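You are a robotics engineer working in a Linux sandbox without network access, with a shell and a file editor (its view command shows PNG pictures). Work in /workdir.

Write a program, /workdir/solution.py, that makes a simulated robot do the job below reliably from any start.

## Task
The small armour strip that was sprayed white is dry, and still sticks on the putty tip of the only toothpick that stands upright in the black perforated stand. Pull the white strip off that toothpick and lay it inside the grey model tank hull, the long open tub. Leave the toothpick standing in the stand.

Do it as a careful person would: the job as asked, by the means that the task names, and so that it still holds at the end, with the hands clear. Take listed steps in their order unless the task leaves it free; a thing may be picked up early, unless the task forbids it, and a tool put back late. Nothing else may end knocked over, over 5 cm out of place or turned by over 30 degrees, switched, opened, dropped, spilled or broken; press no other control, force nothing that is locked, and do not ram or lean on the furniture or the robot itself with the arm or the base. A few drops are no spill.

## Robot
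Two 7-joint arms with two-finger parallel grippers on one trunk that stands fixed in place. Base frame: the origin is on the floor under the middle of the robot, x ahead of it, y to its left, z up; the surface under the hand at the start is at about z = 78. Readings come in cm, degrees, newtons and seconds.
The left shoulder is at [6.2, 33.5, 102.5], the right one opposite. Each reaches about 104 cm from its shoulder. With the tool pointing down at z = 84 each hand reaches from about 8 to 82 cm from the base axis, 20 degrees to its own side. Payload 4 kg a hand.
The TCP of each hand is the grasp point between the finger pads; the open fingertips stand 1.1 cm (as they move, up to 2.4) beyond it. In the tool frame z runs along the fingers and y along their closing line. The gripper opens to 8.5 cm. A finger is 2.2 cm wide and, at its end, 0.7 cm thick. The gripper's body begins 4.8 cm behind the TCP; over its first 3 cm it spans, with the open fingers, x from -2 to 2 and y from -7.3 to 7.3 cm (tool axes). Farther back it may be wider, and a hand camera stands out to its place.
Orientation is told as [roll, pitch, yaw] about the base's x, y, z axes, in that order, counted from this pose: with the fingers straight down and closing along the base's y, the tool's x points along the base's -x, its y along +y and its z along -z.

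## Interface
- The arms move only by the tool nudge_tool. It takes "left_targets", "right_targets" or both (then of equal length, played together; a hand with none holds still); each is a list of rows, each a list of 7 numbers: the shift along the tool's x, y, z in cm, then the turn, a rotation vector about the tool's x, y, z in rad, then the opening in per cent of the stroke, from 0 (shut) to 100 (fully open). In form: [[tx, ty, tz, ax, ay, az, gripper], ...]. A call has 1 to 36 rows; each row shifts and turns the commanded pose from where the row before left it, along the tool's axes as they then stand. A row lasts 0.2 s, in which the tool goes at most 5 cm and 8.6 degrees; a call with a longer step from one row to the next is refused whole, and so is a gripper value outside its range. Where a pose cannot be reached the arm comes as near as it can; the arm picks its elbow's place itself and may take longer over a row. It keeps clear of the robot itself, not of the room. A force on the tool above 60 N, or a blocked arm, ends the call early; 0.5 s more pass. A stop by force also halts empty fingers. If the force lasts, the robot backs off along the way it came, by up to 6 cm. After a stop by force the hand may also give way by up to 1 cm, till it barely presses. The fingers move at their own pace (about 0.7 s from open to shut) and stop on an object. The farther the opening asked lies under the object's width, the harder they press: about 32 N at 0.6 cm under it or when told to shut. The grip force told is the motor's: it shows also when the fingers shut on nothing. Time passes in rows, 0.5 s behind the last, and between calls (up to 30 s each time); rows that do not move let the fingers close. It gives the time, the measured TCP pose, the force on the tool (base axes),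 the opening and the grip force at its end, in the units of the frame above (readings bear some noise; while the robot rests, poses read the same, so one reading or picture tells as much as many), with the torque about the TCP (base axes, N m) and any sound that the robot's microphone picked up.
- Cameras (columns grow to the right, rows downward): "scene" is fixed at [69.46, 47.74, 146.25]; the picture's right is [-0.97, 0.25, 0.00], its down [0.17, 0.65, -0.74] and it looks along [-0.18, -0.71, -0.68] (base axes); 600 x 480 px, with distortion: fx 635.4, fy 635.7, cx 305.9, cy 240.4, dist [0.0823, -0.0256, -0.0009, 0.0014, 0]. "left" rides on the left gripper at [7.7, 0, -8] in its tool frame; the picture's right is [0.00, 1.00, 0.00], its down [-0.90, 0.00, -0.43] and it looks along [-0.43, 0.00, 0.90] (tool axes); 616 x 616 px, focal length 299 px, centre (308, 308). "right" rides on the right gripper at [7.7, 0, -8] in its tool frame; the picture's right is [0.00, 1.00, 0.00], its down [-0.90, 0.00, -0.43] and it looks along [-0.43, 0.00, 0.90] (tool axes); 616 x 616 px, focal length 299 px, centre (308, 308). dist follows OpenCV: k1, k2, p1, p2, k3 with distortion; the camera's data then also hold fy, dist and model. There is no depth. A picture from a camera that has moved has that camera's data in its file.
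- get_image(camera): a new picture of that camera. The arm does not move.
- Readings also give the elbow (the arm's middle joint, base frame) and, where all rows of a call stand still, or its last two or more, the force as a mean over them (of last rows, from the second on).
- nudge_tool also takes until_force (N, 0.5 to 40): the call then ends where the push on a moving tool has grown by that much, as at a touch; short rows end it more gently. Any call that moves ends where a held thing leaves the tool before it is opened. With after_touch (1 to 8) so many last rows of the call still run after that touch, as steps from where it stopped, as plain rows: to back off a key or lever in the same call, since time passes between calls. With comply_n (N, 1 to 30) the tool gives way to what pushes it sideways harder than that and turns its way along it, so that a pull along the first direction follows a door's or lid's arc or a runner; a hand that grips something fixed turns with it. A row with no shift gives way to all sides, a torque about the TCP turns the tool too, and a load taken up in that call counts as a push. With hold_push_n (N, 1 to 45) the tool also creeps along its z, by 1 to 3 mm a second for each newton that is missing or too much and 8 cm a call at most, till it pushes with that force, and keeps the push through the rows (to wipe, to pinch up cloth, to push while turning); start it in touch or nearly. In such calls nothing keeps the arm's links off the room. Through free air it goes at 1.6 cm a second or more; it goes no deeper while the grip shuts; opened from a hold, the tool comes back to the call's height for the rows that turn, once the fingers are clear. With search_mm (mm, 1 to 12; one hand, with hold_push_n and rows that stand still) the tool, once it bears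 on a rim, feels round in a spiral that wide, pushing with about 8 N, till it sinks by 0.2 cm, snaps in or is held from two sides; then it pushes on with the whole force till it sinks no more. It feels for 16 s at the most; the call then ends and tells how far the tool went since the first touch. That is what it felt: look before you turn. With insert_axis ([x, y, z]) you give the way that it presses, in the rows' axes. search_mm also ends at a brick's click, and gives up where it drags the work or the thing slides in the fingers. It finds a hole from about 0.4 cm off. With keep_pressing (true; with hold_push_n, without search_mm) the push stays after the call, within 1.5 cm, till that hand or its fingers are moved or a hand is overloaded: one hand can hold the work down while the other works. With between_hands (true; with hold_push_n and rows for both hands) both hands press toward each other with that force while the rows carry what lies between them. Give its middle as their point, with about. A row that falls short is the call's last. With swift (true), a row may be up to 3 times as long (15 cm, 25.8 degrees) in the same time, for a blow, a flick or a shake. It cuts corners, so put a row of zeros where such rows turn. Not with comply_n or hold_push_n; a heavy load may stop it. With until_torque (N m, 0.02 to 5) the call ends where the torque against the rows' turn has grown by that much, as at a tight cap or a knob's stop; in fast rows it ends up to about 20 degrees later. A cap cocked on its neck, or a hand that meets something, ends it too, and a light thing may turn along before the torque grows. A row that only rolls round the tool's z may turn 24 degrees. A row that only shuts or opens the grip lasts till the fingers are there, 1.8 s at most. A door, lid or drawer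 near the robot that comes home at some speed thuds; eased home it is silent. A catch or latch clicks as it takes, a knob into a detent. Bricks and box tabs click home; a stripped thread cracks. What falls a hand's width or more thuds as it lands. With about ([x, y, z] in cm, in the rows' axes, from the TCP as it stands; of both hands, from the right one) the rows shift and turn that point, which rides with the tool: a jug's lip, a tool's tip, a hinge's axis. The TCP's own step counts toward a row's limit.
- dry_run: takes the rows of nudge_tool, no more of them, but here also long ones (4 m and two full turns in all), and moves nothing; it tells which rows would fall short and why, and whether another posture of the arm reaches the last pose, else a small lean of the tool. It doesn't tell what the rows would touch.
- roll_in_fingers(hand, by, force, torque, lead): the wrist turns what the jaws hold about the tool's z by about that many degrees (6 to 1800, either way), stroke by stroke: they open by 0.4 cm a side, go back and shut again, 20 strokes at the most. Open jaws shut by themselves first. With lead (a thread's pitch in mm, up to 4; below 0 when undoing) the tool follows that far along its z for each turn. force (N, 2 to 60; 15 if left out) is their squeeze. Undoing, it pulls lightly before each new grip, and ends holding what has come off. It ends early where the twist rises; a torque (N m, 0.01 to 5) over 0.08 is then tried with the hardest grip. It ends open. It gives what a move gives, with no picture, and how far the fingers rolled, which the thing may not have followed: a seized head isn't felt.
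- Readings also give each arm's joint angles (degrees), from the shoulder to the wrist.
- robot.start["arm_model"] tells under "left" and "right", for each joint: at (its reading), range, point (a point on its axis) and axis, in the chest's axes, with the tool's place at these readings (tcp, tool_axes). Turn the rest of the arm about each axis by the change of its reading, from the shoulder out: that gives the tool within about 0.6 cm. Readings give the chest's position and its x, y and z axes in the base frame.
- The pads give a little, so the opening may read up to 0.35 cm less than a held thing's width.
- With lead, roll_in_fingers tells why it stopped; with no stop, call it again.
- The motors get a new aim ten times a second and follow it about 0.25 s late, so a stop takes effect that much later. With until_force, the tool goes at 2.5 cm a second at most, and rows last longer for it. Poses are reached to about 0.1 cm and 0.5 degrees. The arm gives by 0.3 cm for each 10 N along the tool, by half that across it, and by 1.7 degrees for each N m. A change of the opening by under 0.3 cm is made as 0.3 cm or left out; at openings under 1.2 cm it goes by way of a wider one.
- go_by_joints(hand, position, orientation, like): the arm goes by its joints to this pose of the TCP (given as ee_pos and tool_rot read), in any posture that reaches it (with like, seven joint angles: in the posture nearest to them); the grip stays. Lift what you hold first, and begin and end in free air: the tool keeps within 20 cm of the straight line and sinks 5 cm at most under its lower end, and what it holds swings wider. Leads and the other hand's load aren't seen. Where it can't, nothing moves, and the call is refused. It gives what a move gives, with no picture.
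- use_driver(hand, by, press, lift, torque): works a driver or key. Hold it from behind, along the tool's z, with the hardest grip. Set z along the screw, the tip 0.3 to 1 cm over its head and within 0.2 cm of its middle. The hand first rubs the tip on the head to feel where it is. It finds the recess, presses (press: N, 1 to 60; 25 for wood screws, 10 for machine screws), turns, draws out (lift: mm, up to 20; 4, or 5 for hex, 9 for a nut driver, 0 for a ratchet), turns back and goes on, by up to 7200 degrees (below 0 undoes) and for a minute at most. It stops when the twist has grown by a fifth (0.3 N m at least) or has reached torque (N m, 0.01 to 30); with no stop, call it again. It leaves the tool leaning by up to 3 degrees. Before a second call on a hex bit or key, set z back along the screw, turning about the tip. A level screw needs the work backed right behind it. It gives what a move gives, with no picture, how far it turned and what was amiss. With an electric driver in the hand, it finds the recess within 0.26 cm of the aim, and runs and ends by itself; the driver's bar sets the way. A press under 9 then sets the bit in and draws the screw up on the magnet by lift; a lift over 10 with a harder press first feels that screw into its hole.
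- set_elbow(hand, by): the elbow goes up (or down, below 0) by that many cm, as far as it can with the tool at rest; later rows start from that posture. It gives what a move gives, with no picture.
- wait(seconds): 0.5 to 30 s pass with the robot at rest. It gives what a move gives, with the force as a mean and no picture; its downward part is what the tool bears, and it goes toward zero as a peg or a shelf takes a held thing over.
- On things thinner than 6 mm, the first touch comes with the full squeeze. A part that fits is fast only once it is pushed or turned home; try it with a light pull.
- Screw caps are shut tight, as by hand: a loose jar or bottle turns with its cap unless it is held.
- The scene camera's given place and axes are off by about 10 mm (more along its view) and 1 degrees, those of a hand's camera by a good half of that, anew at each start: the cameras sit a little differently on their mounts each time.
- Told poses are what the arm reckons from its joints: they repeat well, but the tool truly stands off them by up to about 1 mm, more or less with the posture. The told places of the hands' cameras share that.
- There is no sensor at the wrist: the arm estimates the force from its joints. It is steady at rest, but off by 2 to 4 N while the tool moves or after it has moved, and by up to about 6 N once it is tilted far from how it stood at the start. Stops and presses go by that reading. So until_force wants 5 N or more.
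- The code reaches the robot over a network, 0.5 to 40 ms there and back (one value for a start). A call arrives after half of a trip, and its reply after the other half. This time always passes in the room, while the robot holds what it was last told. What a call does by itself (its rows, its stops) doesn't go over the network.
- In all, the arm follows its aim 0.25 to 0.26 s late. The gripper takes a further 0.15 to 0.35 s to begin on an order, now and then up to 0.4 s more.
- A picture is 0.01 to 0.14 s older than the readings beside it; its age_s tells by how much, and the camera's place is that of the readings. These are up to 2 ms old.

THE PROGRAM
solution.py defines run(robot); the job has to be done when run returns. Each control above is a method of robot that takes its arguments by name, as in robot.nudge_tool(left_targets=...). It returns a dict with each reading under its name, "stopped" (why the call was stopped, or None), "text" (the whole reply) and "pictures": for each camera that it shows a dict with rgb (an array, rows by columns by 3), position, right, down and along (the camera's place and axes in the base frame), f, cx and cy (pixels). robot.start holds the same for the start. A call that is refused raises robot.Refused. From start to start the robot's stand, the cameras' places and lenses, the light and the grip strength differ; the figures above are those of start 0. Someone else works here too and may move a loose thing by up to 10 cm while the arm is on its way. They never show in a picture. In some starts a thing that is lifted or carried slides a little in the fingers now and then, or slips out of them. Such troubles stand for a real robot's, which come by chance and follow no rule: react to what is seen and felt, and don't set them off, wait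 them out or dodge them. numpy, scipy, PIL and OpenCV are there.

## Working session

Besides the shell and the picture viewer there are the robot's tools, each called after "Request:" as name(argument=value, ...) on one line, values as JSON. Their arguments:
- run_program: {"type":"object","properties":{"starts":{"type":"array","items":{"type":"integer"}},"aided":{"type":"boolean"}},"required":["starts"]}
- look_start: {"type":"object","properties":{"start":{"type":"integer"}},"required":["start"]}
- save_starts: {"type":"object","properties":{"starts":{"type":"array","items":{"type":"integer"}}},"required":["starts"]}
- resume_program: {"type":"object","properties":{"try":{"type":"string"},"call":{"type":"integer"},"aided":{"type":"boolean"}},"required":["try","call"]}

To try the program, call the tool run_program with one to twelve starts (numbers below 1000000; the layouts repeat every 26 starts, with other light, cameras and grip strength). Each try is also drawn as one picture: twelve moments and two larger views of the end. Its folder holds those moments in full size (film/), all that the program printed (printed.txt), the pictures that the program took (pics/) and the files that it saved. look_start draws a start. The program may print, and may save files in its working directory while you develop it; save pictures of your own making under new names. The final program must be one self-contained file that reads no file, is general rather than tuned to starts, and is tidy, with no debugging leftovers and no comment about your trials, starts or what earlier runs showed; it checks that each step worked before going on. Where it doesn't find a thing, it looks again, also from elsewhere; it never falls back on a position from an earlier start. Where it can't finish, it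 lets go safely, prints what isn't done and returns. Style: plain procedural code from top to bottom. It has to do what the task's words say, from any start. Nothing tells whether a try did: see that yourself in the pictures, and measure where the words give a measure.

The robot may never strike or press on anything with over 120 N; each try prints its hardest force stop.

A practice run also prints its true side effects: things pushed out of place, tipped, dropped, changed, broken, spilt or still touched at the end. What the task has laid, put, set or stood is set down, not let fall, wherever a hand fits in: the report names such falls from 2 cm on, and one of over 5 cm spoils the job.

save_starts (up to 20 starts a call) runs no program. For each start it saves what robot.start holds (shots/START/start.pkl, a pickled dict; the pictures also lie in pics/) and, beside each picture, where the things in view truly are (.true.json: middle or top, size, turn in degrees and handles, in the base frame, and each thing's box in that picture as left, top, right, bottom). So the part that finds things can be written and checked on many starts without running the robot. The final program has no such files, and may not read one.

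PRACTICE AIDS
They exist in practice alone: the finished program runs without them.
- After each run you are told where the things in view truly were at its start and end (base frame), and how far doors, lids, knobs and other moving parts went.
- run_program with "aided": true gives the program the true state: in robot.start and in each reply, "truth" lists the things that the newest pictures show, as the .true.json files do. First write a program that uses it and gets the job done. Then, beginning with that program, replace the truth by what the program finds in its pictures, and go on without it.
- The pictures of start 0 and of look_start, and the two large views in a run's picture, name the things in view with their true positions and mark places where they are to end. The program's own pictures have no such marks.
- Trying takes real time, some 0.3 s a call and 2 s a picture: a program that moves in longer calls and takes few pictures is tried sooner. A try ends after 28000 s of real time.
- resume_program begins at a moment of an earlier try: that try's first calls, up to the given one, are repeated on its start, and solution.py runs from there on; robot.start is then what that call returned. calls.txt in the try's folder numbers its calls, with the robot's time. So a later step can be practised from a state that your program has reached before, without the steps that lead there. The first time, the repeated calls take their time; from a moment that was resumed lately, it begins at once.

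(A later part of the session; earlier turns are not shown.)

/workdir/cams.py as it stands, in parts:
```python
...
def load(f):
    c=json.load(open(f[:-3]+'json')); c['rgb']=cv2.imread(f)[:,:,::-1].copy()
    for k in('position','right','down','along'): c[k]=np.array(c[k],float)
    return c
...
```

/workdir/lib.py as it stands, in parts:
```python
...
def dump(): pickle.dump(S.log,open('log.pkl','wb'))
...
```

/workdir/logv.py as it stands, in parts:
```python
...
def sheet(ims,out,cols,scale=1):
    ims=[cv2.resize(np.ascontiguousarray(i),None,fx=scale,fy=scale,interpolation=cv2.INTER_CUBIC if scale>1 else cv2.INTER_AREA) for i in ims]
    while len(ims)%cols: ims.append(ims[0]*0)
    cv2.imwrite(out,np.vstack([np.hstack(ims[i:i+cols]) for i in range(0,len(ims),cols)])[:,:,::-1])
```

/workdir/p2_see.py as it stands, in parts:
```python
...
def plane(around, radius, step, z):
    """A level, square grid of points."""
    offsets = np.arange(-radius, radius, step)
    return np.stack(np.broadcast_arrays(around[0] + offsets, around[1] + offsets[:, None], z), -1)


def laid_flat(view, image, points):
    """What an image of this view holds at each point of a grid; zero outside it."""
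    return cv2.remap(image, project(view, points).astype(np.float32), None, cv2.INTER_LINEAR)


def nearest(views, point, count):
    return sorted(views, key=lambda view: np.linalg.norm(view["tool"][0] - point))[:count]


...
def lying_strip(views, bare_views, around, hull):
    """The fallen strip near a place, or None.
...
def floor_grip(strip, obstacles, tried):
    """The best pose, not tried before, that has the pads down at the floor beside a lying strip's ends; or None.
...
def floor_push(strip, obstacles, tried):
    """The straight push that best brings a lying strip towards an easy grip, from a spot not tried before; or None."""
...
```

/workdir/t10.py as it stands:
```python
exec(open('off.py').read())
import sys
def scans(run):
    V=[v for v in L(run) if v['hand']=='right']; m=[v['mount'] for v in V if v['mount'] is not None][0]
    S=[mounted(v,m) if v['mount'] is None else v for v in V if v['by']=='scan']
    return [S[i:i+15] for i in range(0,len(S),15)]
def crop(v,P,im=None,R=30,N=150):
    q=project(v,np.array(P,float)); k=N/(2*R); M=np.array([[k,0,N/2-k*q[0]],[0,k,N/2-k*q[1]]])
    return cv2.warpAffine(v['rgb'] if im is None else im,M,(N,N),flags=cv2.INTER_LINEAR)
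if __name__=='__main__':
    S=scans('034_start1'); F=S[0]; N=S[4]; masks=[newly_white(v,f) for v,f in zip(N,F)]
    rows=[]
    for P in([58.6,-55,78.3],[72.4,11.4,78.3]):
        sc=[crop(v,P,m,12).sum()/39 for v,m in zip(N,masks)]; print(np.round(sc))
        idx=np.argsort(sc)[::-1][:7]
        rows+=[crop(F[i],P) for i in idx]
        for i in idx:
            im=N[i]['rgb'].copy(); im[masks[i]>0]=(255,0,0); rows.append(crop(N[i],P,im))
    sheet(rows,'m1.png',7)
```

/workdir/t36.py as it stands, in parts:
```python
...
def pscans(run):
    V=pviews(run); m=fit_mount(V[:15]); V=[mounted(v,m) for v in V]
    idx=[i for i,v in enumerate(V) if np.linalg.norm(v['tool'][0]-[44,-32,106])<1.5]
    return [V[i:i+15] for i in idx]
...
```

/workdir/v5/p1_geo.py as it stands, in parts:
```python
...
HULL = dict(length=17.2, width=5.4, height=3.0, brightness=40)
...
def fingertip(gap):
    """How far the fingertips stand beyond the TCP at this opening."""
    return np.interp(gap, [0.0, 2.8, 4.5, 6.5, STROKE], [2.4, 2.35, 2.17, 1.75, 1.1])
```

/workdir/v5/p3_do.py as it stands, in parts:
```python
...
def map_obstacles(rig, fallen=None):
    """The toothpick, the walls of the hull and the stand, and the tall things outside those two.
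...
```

```bash
cd /workdir && cat p3_do.py
```

```text
# ---------------------------------------------------------------- moving and looking
# A rig is a dict of the robot, its latest readings and what has been learned in this run.

def pose(rig, hand):
    return np.array(rig["now"][hand + "_ee_pos"], float), tool_axes(*rig["now"][hand + "_tool_rot"])


def gap(rig, hand):
    return rig["now"][hand + "_finger_gap"]


def holds_strip(rig):
    squeezing = 0 < rig["opening"]["right"] <= SQUEEZED and rig["now"]["right_grasp_force"] > 1.0
    return squeezing and gap(rig, "right") < STRIP_LENGTH + 0.4


def send(rig, hand, steps, **options):
    """Play rows of shift and turn at the hand's present opening; the reason for a stop, or None."""
    rows = [[*map(float, step), 100 * rig["opening"][hand] / STROKE] for step in steps]
    for first in range(0, len(rows), 36):
        rig["now"] = rig["robot"].nudge_tool(**{hand + "_targets": rows[first:first + 36]}, **options)
        if rig["now"]["stopped"]:
            break
    return rig["now"]["stopped"]


def move(rig, hand, target, axes=None, step=3.0, touch=None):
    """Go straight to a pose, or with touch only till that force is felt; whether something was touched."""
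    position, present = pose(rig, hand)
    rotation = Rotation.from_matrix(present.T @ (present if axes is None else axes)).as_rotvec()
    shift = present.T @ (target - position)
    count = int(max(np.linalg.norm(shift) / step, np.degrees(np.linalg.norm(rotation)) / 7)) + 1
    shift, rotation = shift / count, rotation / count
    steps = [[*Rotation.from_rotvec(-k * rotation).apply(shift), *rotation] for k in range(count)]
    stopped = send(rig, hand, steps + [np.zeros(6)], **({"until_force": touch} if touch else {}))
    if stopped and "left the tool" in stopped:
        if hand == "right":
            raise Slipped("it left the fingers")
        return move(rig, hand, target, axes, step, touch)
    if stopped and not touch:
        raise Unfinished(f"the {hand} arm was stopped ({stopped})")
    if not stopped and np.linalg.norm(pose(rig, hand)[0] - target) > 1.0:
        raise OutOfReach(f"the {hand} hand can't reach {np.round(target, 1)}")
    return bool(stopped)


def move_leaning(rig, hand, target, axes, **options):
    return move(rig, hand, target, leaned(hand, target, axes), **options)


def set_opening(rig, hand, width):
    rig["opening"][hand] = width
    send(rig, hand, [np.zeros(6)] * 4)


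def squeeze_strip(rig):
    """Close the right hand on the strip's ends, firmly but not with all its force; whether it holds the strip."""
    set_opening(rig, "right", SQUEEZED)
    if rig["now"]["right_grasp_force"] < 12:
        set_opening(rig, "right", SQUEEZED - 0.35)
    return holds_strip(rig)


def back_out(rig, hand, distance):
    position, axes = pose(rig, hand)
    move(rig, hand, position - distance * axes[:, 2], step=1.0)


def rise(rig, hand, height):
    position, axes = pose(rig, hand)
    if position[2] < height - 0.5:
        move_leaning(rig, hand, np.append(position[:2], height), axes)


def take_posture(rig, hand):
    """Swing an arm whose elbow or wrist is the other way round into the usual posture."""
    if np.abs(np.subtract(rig["now"][hand + "_joint angles"], POSTURE[hand])).max() > 60:
        rise(rig, hand, LOOKOUT_HEIGHT + 4)
        rig["now"] = rig["robot"].go_by_joints(hand=hand, position=list(rig["now"][hand + "_ee_pos"]),
                                               orientation=[0.0, 0.0, 0.0], like=POSTURE[hand])


def go_to_lookout(rig, hand, x, y):
    move_leaning(rig, hand, np.array([x, y, LOOKOUT_HEIGHT]), tool_axes(yaw=LOOKOUT_YAW[hand]))


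def as_view(rig, hand, picture):
    return dict(rgb=picture["rgb"], f=picture["f"], centre=np.array([picture["cx"], picture["cy"]]) - 0.5,
                eye=np.array(picture["position"], float),
                axes=np.column_stack([picture["right"], picture["down"], picture["along"]]),
                tool=pose(rig, hand), gap=gap(rig, hand))


def look(rig, hand):
    view = as_view(rig, hand, rig["robot"].get_image(camera=hand)["pictures"][hand])
    return mounted(view, rig["mount"][hand]) if hand in rig["mount"] else view


# ---------------------------------------------------------------- surveying the table

def look_from(rig, hand, spot):
    go_to_lookout(rig, hand, *spot)
    return look(rig, hand)


def scan(rig, hand, offset=(0, 0)):
    return [look_from(rig, hand, np.add(spot, offset)) for spot in LOOKOUTS[hand]]


def calibrate(rig, hand, views):
    """Find the hand camera's true mount from views with open fingers; the views, placed by it."""
    mount = fit_mount(views) or fit_mount(scan(rig, hand, (-4, -4)))
    if not mount:
        raise Unfinished(f"the {hand} camera doesn't show its finger pads clearly")
    rig["mount"][hand] = mount
    return [mounted(view, mount) for view in views]


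def search_hull(rig, views=()):
    """Find the hull with the left camera, from one lookout after another, and rest the left hand."""
    hull = find_tub(HULL, views, TABLE_MIDDLE, 42) if views else None
    for spot in LOOKOUTS["left"]:
        if hull:
            break
        hull = find_tub(HULL, [look_from(rig, "left", spot)], TABLE_MIDDLE, 42)
    go_to_lookout(rig, "left", *LEFT_REST)
    if not hull:
        raise Unfinished("the tank hull wasn't found")
    return hull


def search_strip(rig, views):
    """The strip on its toothpick and the fallen strip, of which one is None; looks again, also from elsewhere.

    The views that showed the strip are kept, and so are the last that showed the table without it.
    """
    aside = (-5, -5)
    for offset in (None, aside, (0, 0)):
        rig["views"] = views if offset is None else scan(rig, "right", offset)
        raised = raised_strip(rig["views"])
        if raised:
            rig["bare views"] = views
            return raised, None
        if rig["toothpick"] and offset != aside:
            expected = rig["hull"]["centre"]
            rig["hull"] = find_tub(HULL, nearest(rig["views"], expected, 9), expected, 13) or rig["hull"]
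            fallen = lying_strip(rig["views"], rig["bare views"], rig["last place"], rig["hull"])
            if fallen:
                return None, fallen
    raise Unfinished("the white strip wasn't found")


def map_obstacles(rig, fallen=None):
    """The toothpick, the walls of the hull and the stand, and the tall things outside those two.

    Near a fallen strip, there are also the low things and the places where the fingers were blocked.
    """
    views, top, foot = rig["views"], rig["toothpick"]["top"], rig["toothpick"]["foot"]
    things = with_margin(tall_things(views), 0.7)
    if fallen:
        things = np.vstack([things, with_margin(low_things(rig["bare views"], fallen["centre"]), 0.15)])
    known = [with_margin(np.linspace(foot, top, 12), 0.5), with_margin(np.reshape(rig["blocked"], (-1, 3)), 0.1)]
    for tub in filter(None, [rig["hull"], find_tub(STAND, nearest(views, foot, 9), foot, 9)]):
        known.append(with_margin(wall_points(tub), 0.15))
        things = things[~is_inside(tub, things[:, :3], -1.0)]
    return np.vstack([things, *known])


# ---------------------------------------------------------------- taking the strip off the toothpick

def leftward(strip, up):
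    """The direction square to the strip and to up that points to the left arm's side."""
    side = unit(np.cross(up, strip["axis"]))
    return side * np.sign(side[1])


def grasp_pose(strip, toothpick):
    """The right hand's pose that takes the strip by its ends, slanted so that the left hand has room under it."""
    up = unit(toothpick["up"] - strip["axis"] * (strip["axis"] @ toothpick["up"]))
    slant = np.radians(35)
    axes = frame(leftward(strip, up) * np.sin(slant) - up * np.cos(slant), up)
    return strip["centre"] - GRIP_DEPTH * axes[:, 2], axes


def grip_on_toothpick(rig, strip):
    """Measure the strip and its toothpick from close by and grip the strip; both, or None if it didn't work."""
    views = []
    for swing in (35, -35):
        side = turn(UP, swing) @ leftward(strip, UP)
        position = strip["centre"] + 5 * UP + 4 * side
        if not views:
            move_leaning(rig, "right", np.append(position[:2], CROSSING_HEIGHT), frame(-UP, side))
        if move_leaning(rig, "right", position, frame(-UP, side), touch=2 * TOUCH):
            return None
        views.append(look(rig, "right"))
    sightings = [(view, blob_near(view, strip["centre"], 1.5)) for view in views]
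    if any(blob is None for _, blob in sightings):
        return None
    strip = dict(fit_strip(sightings), axis=strip["axis"])
    toothpick = fit_toothpick(views, strip) if is_strip(strip) else None
    if not toothpick:
        return None

    position, axes = grasp_pose(strip, toothpick)
    move(rig, "right", position - 4 * axes[:, 2] + 2 * UP, axes)
    rig["opening"]["right"] = STRIP_LENGTH + 1.6
    move(rig, "right", position - 3 * axes[:, 2], axes)
    view = look(rig, "right")
    blob = blob_near(view, strip["centre"], 0.5)
    strip = fit_strip(sightings + [(view, blob)]) if blob else None
    if not strip or not is_strip(strip):
        return None

    move(rig, "right", *grasp_pose(strip, toothpick), step=1.0)
    return (strip, toothpick) if squeeze_strip(rig) else None


def pinch_pose(strip, toothpick):
    """The left hand's pose that pinches the toothpick between the stand and the strip."""
    up, slant = toothpick["up"], np.radians(28)
    for swing in range(46):
        axes = frame(-turn(up, swing) @ leftward(strip, up) * np.cos(slant) - up * np.sin(slant), up)
        position = toothpick["top"] - 2.7 * up - PINCH_DEPTH * axes[:, 2]
        if in_reach("left", position, axes):
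            return position, axes
    raise Unfinished("the toothpick is out of the left hand's reach")


def sight_toothpick(rig, toothpick, slack):
    """The left camera's place and the normal of the plane in which it sees the toothpick, or None for that."""
    view = look(rig, "left")
    top, foot, up = toothpick["top"], toothpick["foot"], toothpick["up"]
    return view["eye"], toothpick_plane(view, top - 1.2 * up, foot + 0.2 * up, slack)


def pinch_toothpick(rig, toothpick, position, axes):
    """Line the left fingers up with the toothpick by sight and pinch it."""
    for distance in (4.0, 5.5, 7.0):
        move(rig, "left", position - distance * axes[:, 2], axes, step=1.0)
        eye, normal = sight_toothpick(rig, toothpick, 0.9)
        if normal is None:
            continue
        sideways = normal @ (eye - position - PINCH_DEPTH * axes[:, 2]) / (normal @ axes[:, 1])
        aim = position + sideways * axes[:, 1]
        move(rig, "left", aim - 3 * axes[:, 2], axes, step=1.0)
        if not move(rig, "left", aim, axes, step=0.5, touch=2 * TOUCH):
            set_opening(rig, "left", 0.0)
            if 0.08 < gap(rig, "left") < 0.5:
                return
            set_opening(rig, "left", PINCH_OPEN)
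    raise Unfinished("the left hand couldn't get hold of the toothpick")


def pull_off(rig, strip, toothpick):
    """Hold the toothpick down with the left hand, pull the strip off with the right, and take the left hand away."""
    position, axes = pinch_pose(strip, toothpick)
    route = [(np.array([52.0, 8.0, LOOKOUT_HEIGHT]), tool_axes(yaw=80)),
             (np.array([position[0] - 12, position[1] + 22, LOOKOUT_HEIGHT - 2]), axes),
             (position - 14 * axes[:, 2] + 10 * UP, axes),
             (position - 7 * axes[:, 2], axes)]
    rig["opening"]["left"] = PINCH_OPEN
    for waypoint in route:
        move(rig, "left", *waypoint)
    pinch_toothpick(rig, toothpick, position, axes)

    rig["toothpick"], rig["last place"], rig["state"] = toothpick, strip["centre"], "isn't laid in the hull"
    gripped = pose(rig, "right")[0]
    with contextlib.suppress(Slipped):
        move(rig, "right", gripped + 0.7 * toothpick["up"], step=0.15)
        move(rig, "right", gripped + 3.0 * toothpick["up"], step=1.0)

    set_opening(rig, "left", PINCH_OPEN)
    for distance in (5.0, 2.0):
        back_out(rig, "left", distance)
        rig["toothpick stands"] = sight_toothpick(rig, toothpick, 1.5)[1] is not None
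        if rig["toothpick stands"]:
            break
    for waypoint in reversed(route):
        move(rig, "left", *waypoint)
    rig["opening"]["left"] = STROKE


def take_off_toothpick(rig, strip):
    """Whether the strip was gripped and pulled."""
    rig["state"] = "is still on its toothpick"
    gripped = grip_on_toothpick(rig, strip)
    if gripped:
        pull_off(rig, *gripped)
        rig["hull"] = search_hull(rig)
        rig["obstacles"] = map_obstacles(rig)
    return bool(gripped)


# ---------------------------------------------------------------- picking up a fallen strip

def on_tool_line(position, axes, z):
    return position + axes[:, 2] * (z - position[2]) / axes[2, 2]


def note_blocked(rig, position, axes):
    """Remember the fingertips' places at this pose, so that they aren't tried again."""
    opening = rig["opening"]["right"]
    rig["blocked"] += [position + axes @ (0, side * (opening / 2 + 0.35), fingertip(opening) - 0.4) for side in (-1, 1)]


def feel_down(rig, position, axes):
    """Come down along the tool's z till the fingertips touch; whether they touched at the pose's height."""
    with contextlib.suppress(OutOfReach):
        entry = on_tool_line(position, axes, CROSSING_HEIGHT)
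        move_leaning(rig, "right", entry, tool_axes(yaw=MIDDLE_YAW))
        move_leaning(rig, "right", entry, axes)
        way = [on_tool_line(position, axes, position[2] + height) for height in (13.0, 7.0, 3.0)]
        touched = any(move_leaning(rig, "right", place, axes, touch=2 * TOUCH) for place in way)
        touched = touched or move(rig, "right", position + 1.6 * axes[:, 2], axes, step=0.3, touch=TOUCH)
        if touched and pose(rig, "right")[0][2] < position[2] + 0.3:
            return True
    note_blocked(rig, position, axes)
    return False


def come_up(rig, height):
    """Back out along the tool's z to this height."""
    position, axes = pose(rig, "right")
    for z in (CARRY_HEIGHT, CARRY_HEIGHT + 4, CARRY_HEIGHT + 10, CROSSING_HEIGHT):
        if position[2] < z <= height:
            move_leaning(rig, "right", on_tool_line(position, axes, z), axes)


def grip_on_floor(rig, grip):
    """Whether the lying strip was gripped."""
    rig["opening"]["right"] = grip["opening"]
    if feel_down(rig, grip["position"], grip["axes"]):
        if squeeze_strip(rig):
            come_up(rig, CARRY_HEIGHT)
            return True
        set_opening(rig, "right", grip["opening"])
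        rig["tried"].append(grip["position"])
    come_up(rig, CROSSING_HEIGHT)
    return False


def push_on_floor(rig, push):
    rig["opening"]["right"] = 0.0
    if feel_down(rig, push["start"], push["axes"]):
        start, shift = pose(rig, "right")[0], push["end"] - push["start"]
        if push["start"][2] > TABLE + fingertip(0) + 0.9:  # in a tub, which would be dragged along
            start += 0.1 * UP
            move(rig, "right", start)
        if move(rig, "right", start + shift, step=0.2, touch=2 * TOUCH):
            note_blocked(rig, *pose(rig, "right"))
        move(rig, "right", pose(rig, "right")[0] - 0.4 * unit(shift) + 0.2 * UP)
    come_up(rig, CROSSING_HEIGHT)


def fetch_fallen(rig, strip):
    """Pick a fallen strip up or, failing a way to, push it to where there is one; whether it was picked up."""
    rig["last place"], rig["state"] = strip["centre"], "isn't laid in the hull"
    rig["obstacles"] = map_obstacles(rig, strip)
    obstacles = rig["obstacles"][np.linalg.norm(rig["obstacles"][:, :2] - strip["centre"][:2], axis=1) < 25]
    grip = floor_grip(strip, obstacles, rig["tried"])
    if grip:
        return grip_on_floor(rig, grip)
    push = floor_push(strip, obstacles, rig["tried"])
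    if not push:
        raise Unfinished(f"it fell to {np.round(strip['centre'])}, where the hand can't get at it")
    rig["tried"].append(push["spot"])
    push_on_floor(rig, push)
    return False


# ---------------------------------------------------------------- carrying and laying

def carry(rig):
    """Bring the strip to just over its place in the hull."""
    if not holds_strip(rig):
        raise Slipped("it left the fingers")
    position, axes = laying_pose(rig["hull"])
    for waypoint in carrying_route(pose(rig, "right"), (at_level(position, CARRY_HEIGHT), axes), rig["obstacles"]):
        move(rig, "right", *waypoint)


def lay_in_hull(rig):
    """Carry the strip to the hull, check the hull's place from there, set the strip down on its floor and let go."""
    for _ in range(5):
        carry(rig)
        expected = rig["hull"]["centre"]
        hull = find_tub(HULL, [look(rig, "right")], expected, 13)
        if not hull:
            rise(rig, "right", CARRY_HEIGHT + 10)
            hull = find_tub(HULL, [look(rig, "right")], expected, 16)
        if not hull:
            raise Unfinished("the hull is no longer seen")
        rig["hull"] = hull
        if np.linalg.norm(hull["centre"] - expected) > 1.5:
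            continue
        position, axes = laying_pose(hull)
        move(rig, "right", position + 3.5 * UP, axes)
        touched = move(rig, "right", position - 1.0 * UP, axes, step=0.4, touch=TOUCH)
        reached = pose(rig, "right")[0]
        if not holds_strip(rig):
            raise Slipped("it left the fingers")
        if touched and reached[2] < position[2] + 1.0:
            move(rig, "right", reached + 0.15 * UP)
            set_opening(rig, "right", STRIP_LENGTH + 1.0)
            rig["last place"], rig["set down"] = reached, True
            rig["state"] = "was let go in the hull, but isn't seen there"
            return
    raise Unfinished("the strip couldn't be lowered to the hull's floor")


def lies_in_hull(rig):
    """Back the opened hand out, looking for the strip on the hull's floor: in the hand's shade, then from higher.

    Where glare turns the whole floor white, it has to do that the hull is seen around the place of letting go.
    """
    hull = rig["hull"]
    position, axes = pose(rig, "right")
    spot = position + GRIP_DEPTH * axes[:, 2]
    seen = glare = False
    for distance in (2.5, 3.0, 3.0):
        back_out(rig, "right", distance)
        view = look(rig, "right")
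        blob = blob_near(view, spot, 2.5)
        if blob:
            spot, seen = at_height(view, blob["middle"], TABLE + 0.7), True
        floor = project(view, spot + np.outer([-3.0, -2.5, 2.5, 3.0], hull["axis"]))
        glare = glare or sample(view["rgb"].min(2).astype(np.float32), floor).max() > 225
        hull_now = find_tub(HULL, [view], hull["centre"], 13) if distance > 2.5 else None
        if seen and hull_now:
            break
    return (seen or glare) and is_inside(hull_now or hull, spot)


def fell_into_hull(rig):
    """Look into the hull from ever nearer, till two pictures agree that the strip lies there; whether they did."""
    position, axes = laying_pose(rig["hull"])
    move_leaning(rig, "right", at_level(position, CROSSING_HEIGHT), axes)
    earlier = []
    for height in CARRY_HEIGHT + np.array([12.0, 9.0, 6.0, 3.0]):
        if move_leaning(rig, "right", at_level(position, height), axes, touch=2 * TOUCH):
            break
        spots = spots_in_hull(look(rig, "right"), rig["hull"])
        if any(np.linalg.norm(spot - other) < 0.4 for spot, other in itertools.product(spots, earlier)):
            return True
        earlier += spots
    return False


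def clear_right_hand(rig):
    """Take the empty right hand up from wherever it is, and open it."""
    set_opening(rig, "right", max(rig["opening"]["right"], STRIP_LENGTH + 1.0))
    if pose(rig, "right")[0][2] < TABLE + 8:
        back_out(rig, "right", 4.0)
    rise(rig, "right", CROSSING_HEIGHT)
    rig["opening"]["right"] = STROKE
    move_leaning(rig, "right", pose(rig, "right")[0], tool_axes(yaw=MIDDLE_YAW))


def let_go(rig):
    """Free both hands; a strip that is being carried is first set down."""
    failures = (Unfinished, rig["robot"].Refused)
    with contextlib.suppress(*failures):
        if pose(rig, "left")[0][2] < TABLE + 12:
            set_opening(rig, "left", PINCH_OPEN)
            back_out(rig, "left", 6.0)
    for shift in ((0.0, 4.0, 0.0), (TABLE + 1 - pose(rig, "right")[0][2]) * UP):
        with contextlib.suppress(*failures):
            if rig["toothpick"] and holds_strip(rig):
                position, axes = pose(rig, "right")
                move_leaning(rig, "right", position + shift, axes, step=0.5, touch=TOUCH)
    with contextlib.suppress(*failures):
        clear_right_hand(rig)


# ---------------------------------------------------------------- the job

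def move_strip_to_hull(rig):
    """Do the job, fetching the strip again whenever it slips, till it is seen in the hull."""
    for hand in ("left", "right"):
        take_posture(rig, hand)
    rig["hull"] = search_hull(rig, calibrate(rig, "left", scan(rig, "left")))
    views = calibrate(rig, "right", scan(rig, "right"))
    for _ in range(ATTEMPTS):
        raised, fallen = search_strip(rig, views)
        if fallen and is_inside(rig["hull"], fallen["centre"]):
            return
        try:
            held = take_off_toothpick(rig, raised) if raised else fetch_fallen(rig, fallen)
            if held:
                lay_in_hull(rig)
                if lies_in_hull(rig):
                    return
        except Slipped:
            rig["last place"], rig["set down"] = pose(rig, "right")[0], False
            rig["state"] = "slipped and isn't seen in the hull"
            clear_right_hand(rig)
            if fell_into_hull(rig):
                return
        clear_right_hand(rig)
        views = scan(rig, "right")
    raise Unfinished(f"{ATTEMPTS} attempts weren't enough")


def run(robot):
    rig = {"robot": robot, "now": robot.start, "opening": {"left": STROKE, "right": STROKE}, "mount": {},
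           "blocked": [], "tried": [], "toothpick": None, "toothpick stands": True,
           "state": "is still on its toothpick", "set down": False}
    try:
        move_strip_to_hull(rig)
        rig["state"] = "lies in the hull, but the hand isn't clear of it"
        rise(rig, "right", CARRY_HEIGHT + 8)
        print("The strip lies in the hull." if rig["set down"] else "The strip slipped and fell into the hull.")
    except (Unfinished, robot.Refused) as reason:
        let_go(rig)
        print(f"Not done: the strip {rig['state']}; {reason}.")
    if not rig["toothpick stands"]:
        print("Not done: the toothpick wasn't seen standing after the pull.")
```

View /workdir/m1.png

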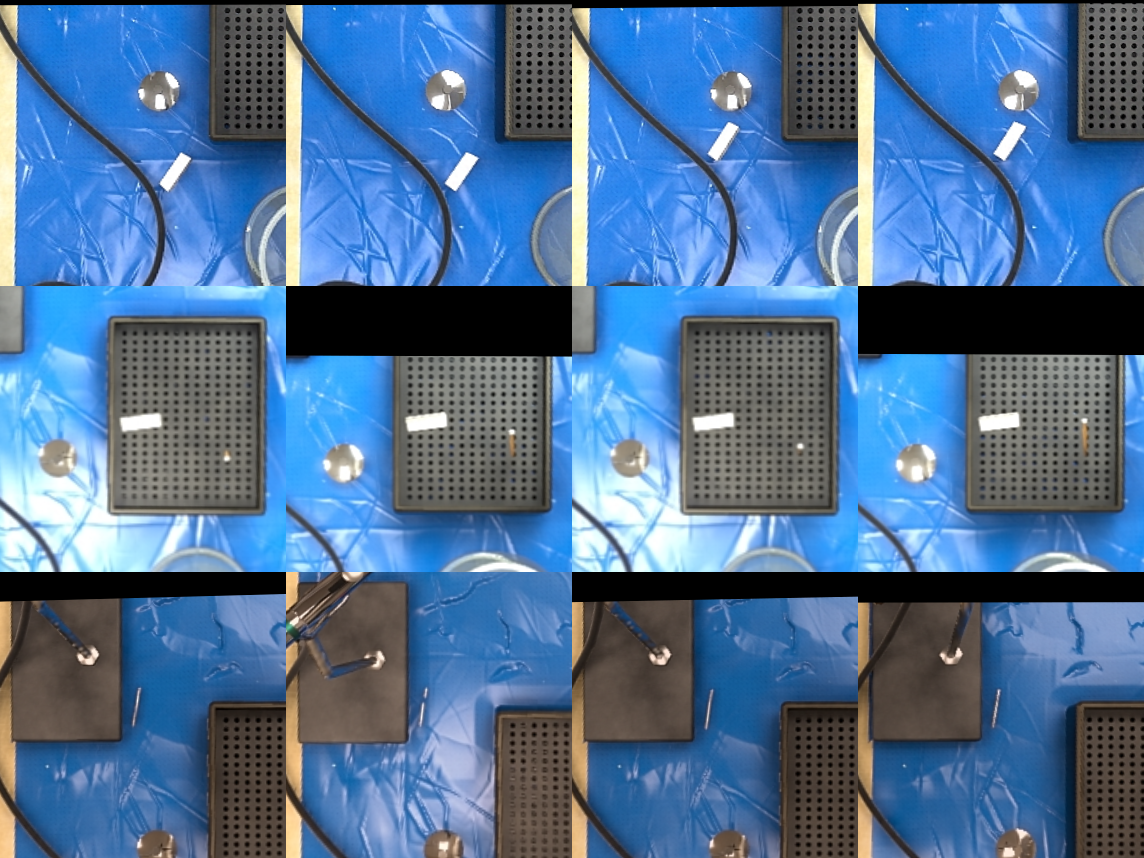

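```bash
cd /workdir && cat t36.py pv.py t28.py t17.py t33.py; cat dev.py mk.sh drop.py drop2.py; ls runs | tail -40
```

```text
exec(open('pv.py').read())
def pscans(run):
    V=pviews(run); m=fit_mount(V[:15]); V=[mounted(v,m) for v in V]
    idx=[i for i,v in enumerate(V) if np.linalg.norm(v['tool'][0]-[44,-32,106])<1.5]
    return [V[i:i+15] for i in idx]
if __name__=='__main__':
  rows=[]
  for run,ks,P in (('060_start30',(1,2),[62,-21,78.3]),('060_start36',(1,2),[69,-15,79.4]),('060_start39',(1,2),[62,-8,78.3])):
    S=pscans(run); P=np.array(P); print(len(S))
    for k in ks:
      N=S[k]; idx=np.argsort([np.linalg.norm(v['eye']-P) for v in N])[:2]
      g=plane(P,10,0.07,P[2])
      for i in idx: rows.append(laid_flat(N[i],N[i]['rgb'],g)[::-1].copy())
  sheet(rows,'m1.png',4)
exec(open('off.py').read())
import json,glob,os
from PIL import Image
def pviews(run,hand='right'):
    V=[]
    for f in sorted(glob.glob(f'runs/{run}/pics/*_{hand}.png')):
        n=int(os.path.basename(f).split('_')[0]); j=json.load(open(f[:-4]+'.json'))
        if n==0: continue
        A=np.column_stack([j['right'],j['down'],j['along']]); M=np.column_stack([[0,1,0],unit([-0.9,0,-0.43]),unit([-0.43,0,0.9])])
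        T=A@M.T; eye=np.array(j['position'],float)
        V.append(dict(n=n,rgb=np.array(Image.open(f).convert('RGB')),f=j['f'],centre=np.array([j['cx'],j['cy']])-.5,eye=eye,axes=A,tool=(eye-T@[7.7,0,-8],T),gap=8.51))
    return V
exec(open('t12.py').read().split("if __name__=='__main__':\n  ims")[0])
S=scans('050_start1'); hull=dict(HULL,centre=np.array([68,17.4,78]),axis=np.array([0,1.,0]))
s=lying_strip(S[8],S[0],np.array([70,-5,78.]),hull); print(s)
o=np.array([0,5,0.])
rig={'hull':hull,'blocked':[],'toothpick':dict(top=np.array([74.2,-21.8,84.2])+o,foot=np.array([74.8,-22,79.6])+o),'views':S[8],'bare views':S[0]}
O=map_obstacles(rig,s); g=floor_grip(s,O,[]); print(g); print((s['centre']-g['position'])@g['axes'])
import os; os.environ['OMP_NUM_THREADS']='1'; os.environ['OPENBLAS_NUM_THREADS']='1'
exec(open('t12.py').read().split("if __name__=='__main__':\n  ims")[0])
cv2.setNumThreads(0)
from multiprocessing import Pool
run,off=WORLDS[int(sys.argv[1])]
O0,rig,bg,o=world(run,off); S=scans(run)[0]
stand=find_tub(STAND,nearest(S,rig['toothpick']['foot'],9),rig['toothpick']['foot'],9); hull=rig['hull']
LOW=np.vstack([low_things(S,np.array([x,y,78.])+o) for x,y in((62,-28),(63.5,-8),(76,-8),(76,12),(61,10),(80,-24))]); LOW=LOW[np.unique(np.round(LOW/0.3),axis=0,return_index=True)[1]]
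for tub in(stand,hull): LOW=LOW[~is_inside(tub,LOW,-1.0)]
O=np.vstack([O0,with_margin(LOW,0.15)])
def job(k):
    r=np.random.default_rng(k)
    while True:
        c=np.array([r.uniform(61.5,82),r.uniform(-28,20),78.2])+o; ax=turn(UP,r.uniform(0,180))[:,0]
        if is_inside(stand,c): c[2]=79.5
        if is_inside(hull,c): continue
        if np.linalg.norm(O[O[:,2]<82.5,None,:2]-(c+np.outer([-1,0,1],ax))[:,:2],axis=2).min()>0.6: break
    s=dict(centre=c,axis=ax,length=2.8); way=[s]; tried=[]; t=time.time()
    for n in range(6):
        ob=O[np.linalg.norm(O[:,:2]-s['centre'][:2],axis=1)<25]
        g=floor_grip(s,ob,[])
        if g: return way,round(np.degrees(np.arccos(-g['axes'][2,2]))),time.time()-t
        p=floor_push(s,ob,tried)
        if not p: break
        tried.append(p['spot']); d=complex(*(p['end']-p['start'])[:2]); f=d/abs(d)
        P,H=simulate_pushes(s,complex(*p['spot'][:2])+f*np.arange(0,abs(d),0.05)[:,None]+0.15*r.normal()*1j*f,np.array([f]))
        h=H[-1,0]*np.exp(0.15j*r.normal()); s=dict(s,centre=np.array([P[-1,0].real,P[-1,0].imag,c[2]]),axis=np.array([h.real,h.imag,0])); way.append(s)
    return way,None,time.time()-t
with Pool(2) as P: R=P.map(job,range(int(sys.argv[2])),1)
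print('pushes',np.bincount([len(w)-1 for w,l,t in R if l is not None]),'stuck',sum(l is None for w,l,t in R),'leans/5',np.bincount([l//5 for w,l,t in R if l is not None]),'t',np.percentile([t for w,l,t in R],[50,90,100]))
around=np.array([68,-4.])+o[:2]; im=np.full((1000,1000,3),60,np.uint8)
im=draw(im,O[:,:3],around,35,0.07)[::-1].copy()
q=lambda p:tuple(((p[:2]-around+35)/0.07).astype(int).tolist())
for w,l,t in R:
    s=w[0]; cv2.line(im,q(s['centre']-s['axis']*1.2),q(s['centre']+s['axis']*1.2),(255,0,255) if l is None else (80,160,255) if len(w)>1 else (0,255,0) if l<11 else (0,130,0),3)
    for a,b in zip(w,w[1:]): cv2.line(im,q(a['centre']),q(b['centre']),(200,200,200),1)
sheet([im[::-1,200:800]],'m1.png',1,1)
import os; os.environ['OMP_NUM_THREADS']='1'; os.environ['OPENBLAS_NUM_THREADS']='1'
exec(open('t12.py').read().split("if __name__=='__main__':\n  ims")[0])
cv2.setNumThreads(0)
from multiprocessing import Pool
run,off=WORLDS[int(sys.argv[1])]
O,rig,bg,o=world(run,off); S=scans(run)[0]
stand=find_tub(STAND,nearest(S,rig['toothpick']['foot'],9),rig['toothpick']['foot'],9)
O=O[np.linalg.norm(O[:,:2]-stand['centre'][:2],axis=1)<30]
def twist(s):
    floor=s['centre']-0.2*UP
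    for ang in (20,-20,35,-35,50,-50,70,-70,90,-90):
      for sh in (0,0.4,-0.4,0.8,-0.8):
        c=floor+sh*s['axis']; ax=turn(UP,ang)@s['axis']; s2=dict(s,centre=c-sh*ax+0.2*UP,axis=ax)
        for up in upright_axes(np.cross(UP,s['axis'])):
            p=c+fingertip(1.3)*UP
            if clearance(O,p,up,2.2)>0 and all(clearance(O,p,turn(UP,a)@up,1.3)>0 for a in np.linspace(0,ang,6)) and in_reach('right',p+3*UP,up) and floor_grip(s2,O,[]): return True
    return False
def job(k):
    r=np.random.default_rng(k)
    while True:
        c=stand['centre']+[r.uniform(-7,7),r.uniform(-5,7),1.5]; ax=turn(UP,r.uniform(0,180))[:,0]
        if is_inside(stand,c) and np.linalg.norm(O[O[:,2]<80.5,None,:2]-(c+np.outer([-1,0,1],ax))[:,:2],axis=2).min()>0.6: break
    s=dict(centre=c,axis=ax,length=2.8)
    if floor_grip(s,O,[]): return s,0
    return s,1+twist(s)+2*bool(floor_push(s,O,[]))
with Pool(2) as P: R=P.map(job,range(int(sys.argv[2])),1)
print('direct,stuck,twist only,push only,both',np.bincount([k for s,k in R]))
around=stand['centre'][:2]; im=np.full((600,600,3),60,np.uint8); q=lambda p:tuple(((p[:2]-around+9)/0.03).astype(int).tolist())
for p in O[O[:,2]<85]: cv2.circle(im,q(p),2,(0,0,200),-1)
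for s,k in R: cv2.line(im,q(s['centre']-s['axis']*1.2),q(s['centre']+s['axis']*1.2),[(0,130,0),(255,0,255),(255,255,0),(80,160,255),(255,255,255)][k],2)
sheet([im[::-1]],'m1.png',1,1)


import pickle, sys
np.set_printoptions(precision=2,suppress=True,linewidth=200)
_log=[]; _look=look; _run=run; _R={}
def _P(*a): print(*a,end='; ')
def look(rig,hand):
    v=_look(rig,hand); f=sys._getframe(1)
    while f.f_code.co_name in('look_from','<listcomp>'): f=f.f_back
    _log.append(dict(v,hand=hand,t=rig['now']['t'],by=f.f_code.co_name,mount=rig['mount'].get(hand))); _R['rig']=rig; return v
_set=set_opening
def set_opening(rig,hand,w):
    _set(rig,hand,w)
    if w<2.7 and w!=PINCH_OPEN: _P(hand[0],gap(rig,hand),rig['now'][hand+'_grasp_force'])
def run(robot):
    try: _run(robot)
    finally:
        if _R['rig'].get('dev_lost') or 'lies in the hull' not in _R['rig']['state']: pickle.dump(_log,open('log.pkl','wb'))
_rf=lying_strip
def lying_strip(*a):
    b=_rf(*a); rig=_R['rig']; rig['dev_lost']=1; print('\nt',round(rig['now']['t']),end=' ')
    _P(*((b['centre'].round(1),round(np.degrees(np.arctan2(b['axis'][1],b['axis'][0]))%180),round(float(b['length']),1)) if b else ('none',)))
    if 'truth' in rig['robot'].start:
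        _P('true',[(t['centre'],t['yaw']%180) for t in rig['robot'].get_image(camera='scene')['truth'] if 'strip' in t['name']])
    return b
_fd=feel_down
def feel_down(rig,p,a):
    r=_fd(rig,p,a); _P('grip' if rig['opening']['right'] else 'push','lean',np.degrees(np.arcsin(a[2,:2])).round(),'dz',round(pose(rig,'right')[0][2]-p[2],2),r); return r
_sl=push_on_floor
def push_on_floor(rig,push):
    _P('by',(push['end']-push['start'])[:2].round(1)); _sl(rig,push)
_mv=move
def move(rig,hand,*a,**k):
    try: return _mv(rig,hand,*a,**k)
    except Slipped: _P('SLIP',pose(rig,'right')[0].round()); raise
_bn=blob_near
def blob_near(view,p,tol):
    b=_bn(view,p,tol)
    if sys._getframe(1).f_code.co_name=='lies_in_hull': print('Y' if b else 'n',end='')
    return b

_cr=carrying_route
def carrying_route(s,g,o):
    r=_cr(s,g,o)
    if len(r)>2: _R['rig']['dev_lost']=1; pickle.dump((s,g,o),open('route.pkl','wb'))
    _P('route',*[p.round().astype(int) for p,a in r]); return r
_ft=find_tub
def find_tub(tub,views,around,radius):
    r=_ft(tub,views,around,radius)
    if not r and len(views)<9: _P('NOTUB',sys._getframe(1).f_code.co_name)
    return r

_sp=spots_in_hull
def spots_in_hull(v,h):
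    r=_sp(v,h); _R['rig']['dev_lost']=1; r and _P("H",*[s[:2].round(1) for s in r]); return r
cat p1_geo.py p2_see.py p3_do.py dev.py > solution.py
if [ -n "$1" ]; then echo "DROPS=$1" >> solution.py; cat drop.py >> solution.py; fi
python3 -m pyflakes solution.py 2>/dev/null | grep -v redefinition; python3 -c "import solution"

_carry=carry
def carry(rig):
    if not DROPS or not holds_strip(rig): return _carry(rig)
    x,y,z,th=DROPS.pop(0)
    off=np.round((rig['toothpick']['foot'][:2]-[74.7,-22])/5)*5
    p=np.array([x+off[0],y+off[1],z]); a=frame(-UP,turn(UP,th)[:,0])
    rise(rig,'right',102)
    move_leaning(rig,'right',np.append(p[:2],102),a); move_leaning(rig,'right',p,a)
    set_opening(rig,'right',4.0); raise Slipped()

_carry=carry; _N=[NDROPS]
def carry(rig):
    if not _N[0] or not holds_strip(rig): return _carry(rig)
    _N[0]-=1
    r=np.random.default_rng(int(rig['robot'].start['pictures']['scene']['rgb'].sum())+_N[0]+SEED)
    position, axes = laying_pose(rig["hull"])
    R=[pose(rig,'right')]+_cr(pose(rig, "right"), (at_level(position, CARRY_HEIGHT), axes), rig["obstacles"])
    Ls=np.array([np.linalg.norm(a[0]-b[0]) for a,b in zip(R,R[1:])]); u=r.uniform(0,max(Ls.sum()-6,1))
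    for (a,A),(b,B),l in zip(R,R[1:],Ls):
        s=min(u/l,1); move(rig,'right',a+s*(b-a),A@Rotation.from_rotvec(s*Rotation.from_matrix(A.T@B).as_rotvec()).as_matrix()); u-=l
        if u<=0: break
    _P('DROP',pose(rig,'right')[0].round()); set_opening(rig,'right',4.0); raise Slipped('hook')
045_start29
046_start21
047_start21
048_start21
049_start23
050_start1
050_start23
051_start0
051_start1
051_start3
051_start4
051_start5
051_start8
052_start10
052_start2
052_start3
052_start6
052_start7
052_start9
053_start21
054_start0
055_start0
056_start0
057_start0
058_start0
059_start10
059_start3
059_start9
060_start30
060_start31
060_start32
060_start33
060_start34
060_start35
060_start36
060_start37
060_start38
060_start39
062_start32
062_start35
```

```bash
cd /workdir && for s in 30 36 39 37; do echo == $s; cat runs/060_start$s/printed.txt; ls runs/060_start$s; done; cat off.py; cat t12.py | head -40; grep -n "" runs/060_start36/calls.txt | sed -n '60,140p' | cut -c1-170
```

```text
== 30
Not done: the strip isn't laid in the hull; it fell to [ 62. -21.  78.], where the hand can't get at it.
calls.txt
film
film.png
pics
printed.txt
solution.py
== 36
Not done: the strip isn't laid in the hull; it fell to [ 69. -15.  79.], where the hand can't get at it.
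calls.txt
film
film.png
pics
printed.txt
solution.py
== 39
Not done: the strip isn't laid in the hull; it fell to [62. -8. 78.], where the hand can't get at it.
calls.txt
film
film.png
pics
printed.txt
solution.py
== 37
The strip lies in the hull.
calls.txt
film
film.png
pics
printed.txt
solution.py
import pickle,time
exec(open('p1_geo.py').read()+open('p2_see.py').read())
from logv import *
np.set_printoptions(precision=2,suppress=True,linewidth=200)
RUNS=['012_start%d'%i for i in range(3)]+['013_start%d'%i for i in range(3,11)]
def mk(e):
    c=e['pic']
    return dict(rgb=c['rgb'],f=c['f'],centre=np.array([c['cx'],c['cy']])-.5,eye=np.array(c['position'],float),axes=np.column_stack([c['right'],c['down'],c['along']]),tool=e['pose'],gap=e['gap'],tag=e['tag'],cam=e['cam'],truth=e['truth'])
def views(run):
    V=[mk(e) for e in L(run)]; M={}
    for h in('left','right'): M[h]=fit_mount([v for v in V if v['cam']==h and v['gap']>8.3][:3])
    return {(v['tag'],v['cam'][0]):mounted(v,M[v['cam']]) for v in V},M
def T(v,name): return [t for t in v['truth'] if t['name']==name]
exec(open('t10.py').read().split("if __name__")[0])
exec(open('t2.py').read().split("if __name__")[0].split("\n",1)[1])
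exec(open('p3_do.py').read())
import os
def world(run,off):
    if os.path.exists(f'/tmp/{run}.pkl'): return pickle.load(open(f'/tmp/{run}.pkl','rb'))
    S=scans(run)[0]; o=np.array([*off,0.])
    rig=dict(hull=dict(HULL,centre=np.array([68,12.4,78])+o,axis=np.array([0,1.,0])),blocked=[],toothpick=dict(top=np.array([74.2,-21.8,84.2])+o,foot=np.array([74.8,-22,79.6])+o))
    t=time.time(); O=map_obstacles(dict(rig,views=S)); print('map',round(time.time()-t,1))
    bg=np.median([topview(v,TABLE_MIDDLE,42,st=0.12) for v in S[5:12]],0).astype(np.uint8)
    pickle.dump((O,rig,bg,o),open(f'/tmp/{run}.pkl','wb')); return O,rig,bg,o
WORLDS=[('032_start0',(0,0)),('034_start1',(0,5)),('034_start2',(-5,5))]
q=lambda p:tuple(((p[:2]-TABLE_MIDDLE[:2]+42)/0.12).astype(int).tolist())
def rooms(poses,O):
    out=[]
    for (a,A),(b,B) in zip(poses,poses[1:]):
        r=Rotation.from_matrix(A.T@B).as_rotvec()
        out.append(round(float(min(clearance(O,a+s*(b-a),A@Rotation.from_rotvec(s*r).as_matrix(),2.8) for s in np.linspace(0,1,15))),1))
    return out
if __name__=='__main__':
  ims=[]
  for run,off in WORLDS:
    O,rig,bg,o=world(run,off)
    pl,al=laying_pose(rig['hull']); goal=(at_level(pl,CARRY_HEIGHT),al)
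    sl=np.radians(35); a0=frame(np.array([0,np.sin(sl),-np.cos(sl)]),UP); p0=np.array([73.4,-21.6,87.3])+o-1.85*a0[:,2]
    t=time.time(); R=carrying_route((p0,a0),goal,O); print(run,round(time.time()-t,1),[p.round(1).tolist() for p,a in R],R[1][1][:,2],rooms([(p0,a0)]+R,O),'tall',rooms([(p0,a0)]+R,O[O[:,2]>83.5]))
    im=draw(bg,O[:,:3],TABLE_MIDDLE,42,0.12)[::-1].copy()
    for (a,_),(b,_) in zip(R,R[1:]): cv2.line(im,q(a),q(b),(0,255,0),2)
    ims.append(im[::-1,170:])
  sheet(ims,'m1.png',3,0.85)
60:60 74.0 s nudge_tool
61:61 75.7 s nudge_tool
62:62 77.0 s nudge_tool
63:63 78.7 s nudge_tool
64:64 80.4 s nudge_tool
65:65 80.4 s get_image
66:66 81.5 s nudge_tool
67:67 83.2 s nudge_tool
68:68 85.1 s nudge_tool
69:69 87.8 s nudge_tool
70:70 90.9 s nudge_tool
71:71 90.9 s get_image
72:72 95.2 s nudge_tool
73:73 102.9 s nudge_tool
74:74 104.4 s nudge_tool
75:75 106.3 s nudge_tool
76:76 107.6 s nudge_tool
77:77 110.1 s nudge_tool
78:78 112.8 s nudge_tool
79:79 112.8 s get_image
80:80 114.9 s nudge_tool
81:81 114.9 s get_image
82:82 116.8 s nudge_tool
83:83 116.8 s get_image
84:84 118.9 s nudge_tool
85:85 118.9 s get_image
86:86 120.2 s nudge_tool
87:87 122.1 s nudge_tool
88:88 123.8 s nudge_tool
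89:89 128.1 s nudge_tool
90:90 128.1 s get_image
91:91 129.6 s nudge_tool
92:92 129.6 s get_image
93:93 131.2 s nudge_tool
94:94 131.2 s get_image
95:95 132.7 s nudge_tool
96:96 132.7 s get_image
97:97 134.2 s nudge_tool
98:98 134.2 s get_image
99:99 135.9 s nudge_tool
100:100 135.9 s get_image
101:101 137.4 s nudge_tool
102:102 137.4 s get_image
103:103 138.9 s nudge_tool
104:104 138.9 s get_image
105:105 140.5 s nudge_tool
106:106 140.5 s get_image
107:107 142.0 s nudge_tool
108:108 142.0 s get_image
109:109 143.6 s nudge_tool
110:110 143.6 s get_image
111:111 145.2 s nudge_tool
112:112 145.2 s get_image
113:113 146.8 s nudge_tool
114:114 146.8 s get_image
115:115 148.3 s nudge_tool
116:116 148.3 s get_image
117:117 149.8 s nudge_tool
118:118 149.8 s get_image
119:119 163.8 s nudge_tool
120:120 166.1 s nudge_tool
121:121 169.8 s nudge_tool
122:122 172.9 s nudge_tool
123:123 175.2 s nudge_tool
124:124 177.7 s nudge_tool
125:125 178.6 s nudge_tool
126:126 179.7 s nudge_tool
127:127 181.0 s nudge_tool
128:128 182.3 s nudge_tool
129:129 184.4 s nudge_tool
130:130 186.8 s nudge_tool
131:131 189.7 s nudge_tool
132:132 189.7 s get_image
133:133 191.2 s nudge_tool
134:134 191.2 s get_image
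135:135 192.7 s nudge_tool
136:136 192.7 s get_image
137:137 194.2 s nudge_tool
138:138 194.2 s get_image
139:139 195.9 s nudge_tool
140:140 195.9 s get_image
```

```bash
cd /workdir && cat > t37.py <<'EOF'
exec(open('t36.py').read().split("if __name__")[0])
exec(open('p3_do.py').read())
def case(run,k,off,P):
    fn=f'/tmp/c_{run}_{k}.pkl'
    if os.path.exists(fn): return pickle.load(open(fn,'rb'))
    S=pscans(run); o=np.array([*off,0.])
    hull=dict(HULL,centre=np.array([68,12.4,78])+o,axis=np.array([0,1.,0]))
    s=lying_strip(S[k],S[0],np.array(P),hull)
    rig={'hull':hull,'blocked':[],'toothpick':dict(top=np.array([74.2,-21.8,84.2])+o,foot=np.array([74.8,-22,79.6])+o),'views':S[k],'bare views':S[0]}
    O=map_obstacles(rig,s); O=O[np.linalg.norm(O[:,:2]-s['centre'][:2],axis=1)<25]
    v=nearest(S[k],s['centre']+[0,-3,0],1)[0]; bg=laid_flat(v,v['rgb'],plane(s['centre'],12,0.04,s['centre'][2]))
    pickle.dump((s,O,bg),open(fn,'wb')); return s,O,bg
CASES=[('060_start30',1,(0,5),[62,-21,78.3]),('060_start30',2,(0,5),[62,-21,78.3]),('060_start36',1,(0,5),[69,-15,79.4]),('060_start39',1,(0,5),[62,-8,78.3])]
def pic(s,O,bg,g=None,p=None):
    im=bg.copy(); q=lambda x:tuple(((x[:2]-s['centre'][:2]+12)/0.04).astype(int).tolist())
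    for o in O[np.argsort(O[:,2])]:
        h=o[2]-78; cv2.circle(im,q(o),1 if h<4 else 2,(255,255,0) if h<1.5 else (255,120,0) if h<4 else (255,0,0) if h<9 else (255,0,255),-1)
    cv2.line(im,q(s['centre']-1.4*s['axis']),q(s['centre']+1.4*s['axis']),(0,0,0),1)
    if p: cv2.arrowedLine(im,q(p['spot']),q(p['spot']+p['end']-p['start']),(0,255,0),2)
    if g:
        for sg in(-1,1):
            c=g['position']+g['axes']@np.array([[x,sg*(g['opening']/2+y),fingertip(g['opening'])] for x,y in((-1.1,0),(1.1,0),(1.1,.7),(-1.1,.7))]).T.T.T if 0 else None
            c=np.array([g['position']+g['axes']@[x,sg*(g['opening']/2+y),fingertip(g['opening'])] for x,y in((-1.1,0),(1.1,0),(1.1,.7),(-1.1,.7))])
            cv2.polylines(im,[np.array([q(x) for x in c])],True,(0,255,0),2)
    return im[::-1]
if __name__=='__main__':
    ims=[]
    for c in CASES:
        s,O,bg=case(*c); t=time.time(); g=floor_grip(s,O,[]); p=None if g else floor_push(s,O,[])
        print(c[0],s,g,p,time.time()-t); ims.append(pic(s,O,bg,g,p))
    sheet(ims,'m1.png',2,1)
EOF
python3 t37.py
```

```text
060_start30 {'centre': array([ 64.24, -23.05,  78.2 ]), 'axis': array([0.57, 0.82, 0.  ]), 'length': np.float32(2.8429413)} None None 1.9676458835601807
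060_start30 {'centre': array([ 62.57, -20.89,  78.2 ]), 'axis': array([0.54, 0.84, 0.  ]), 'length': np.float32(2.8448076)} None None 1.9466617107391357
060_start36 {'centre': array([ 68.86, -14.53,  79.4 ]), 'axis': array([0.99, 0.13, 0.  ]), 'length': np.float32(2.967083)} None {'start': array([ 67.97, -16.7 ,  81.6 ]), 'end': array([ 70.25, -11.15,  81.6 ]), 'axes': array([[ 0.92, -0.38,  0.  ],
       [-0.38, -0.92,  0.  ],
       [ 0.  ,  0.  , -1.  ]]), 'spot': array([ 68.23, -16.05,  79.2 ])} 3.225076198577881
060_start39 {'centre': array([61.6 , -7.42, 78.2 ]), 'axis': array([0.17, 0.99, 0.  ]), 'length': np.float32(2.5977437)} None {'start': array([62.82, -6.14, 80.46]), 'end': array([63.05, -8.63, 80.46]), 'axes': array([[ 0.98,  0.08, -0.19],
       [ 0.17, -0.82,  0.55],
       [-0.11, -0.57, -0.81]]), 'spot': array([62.41, -5.39, 78.  ])} 2.820992946624756
```

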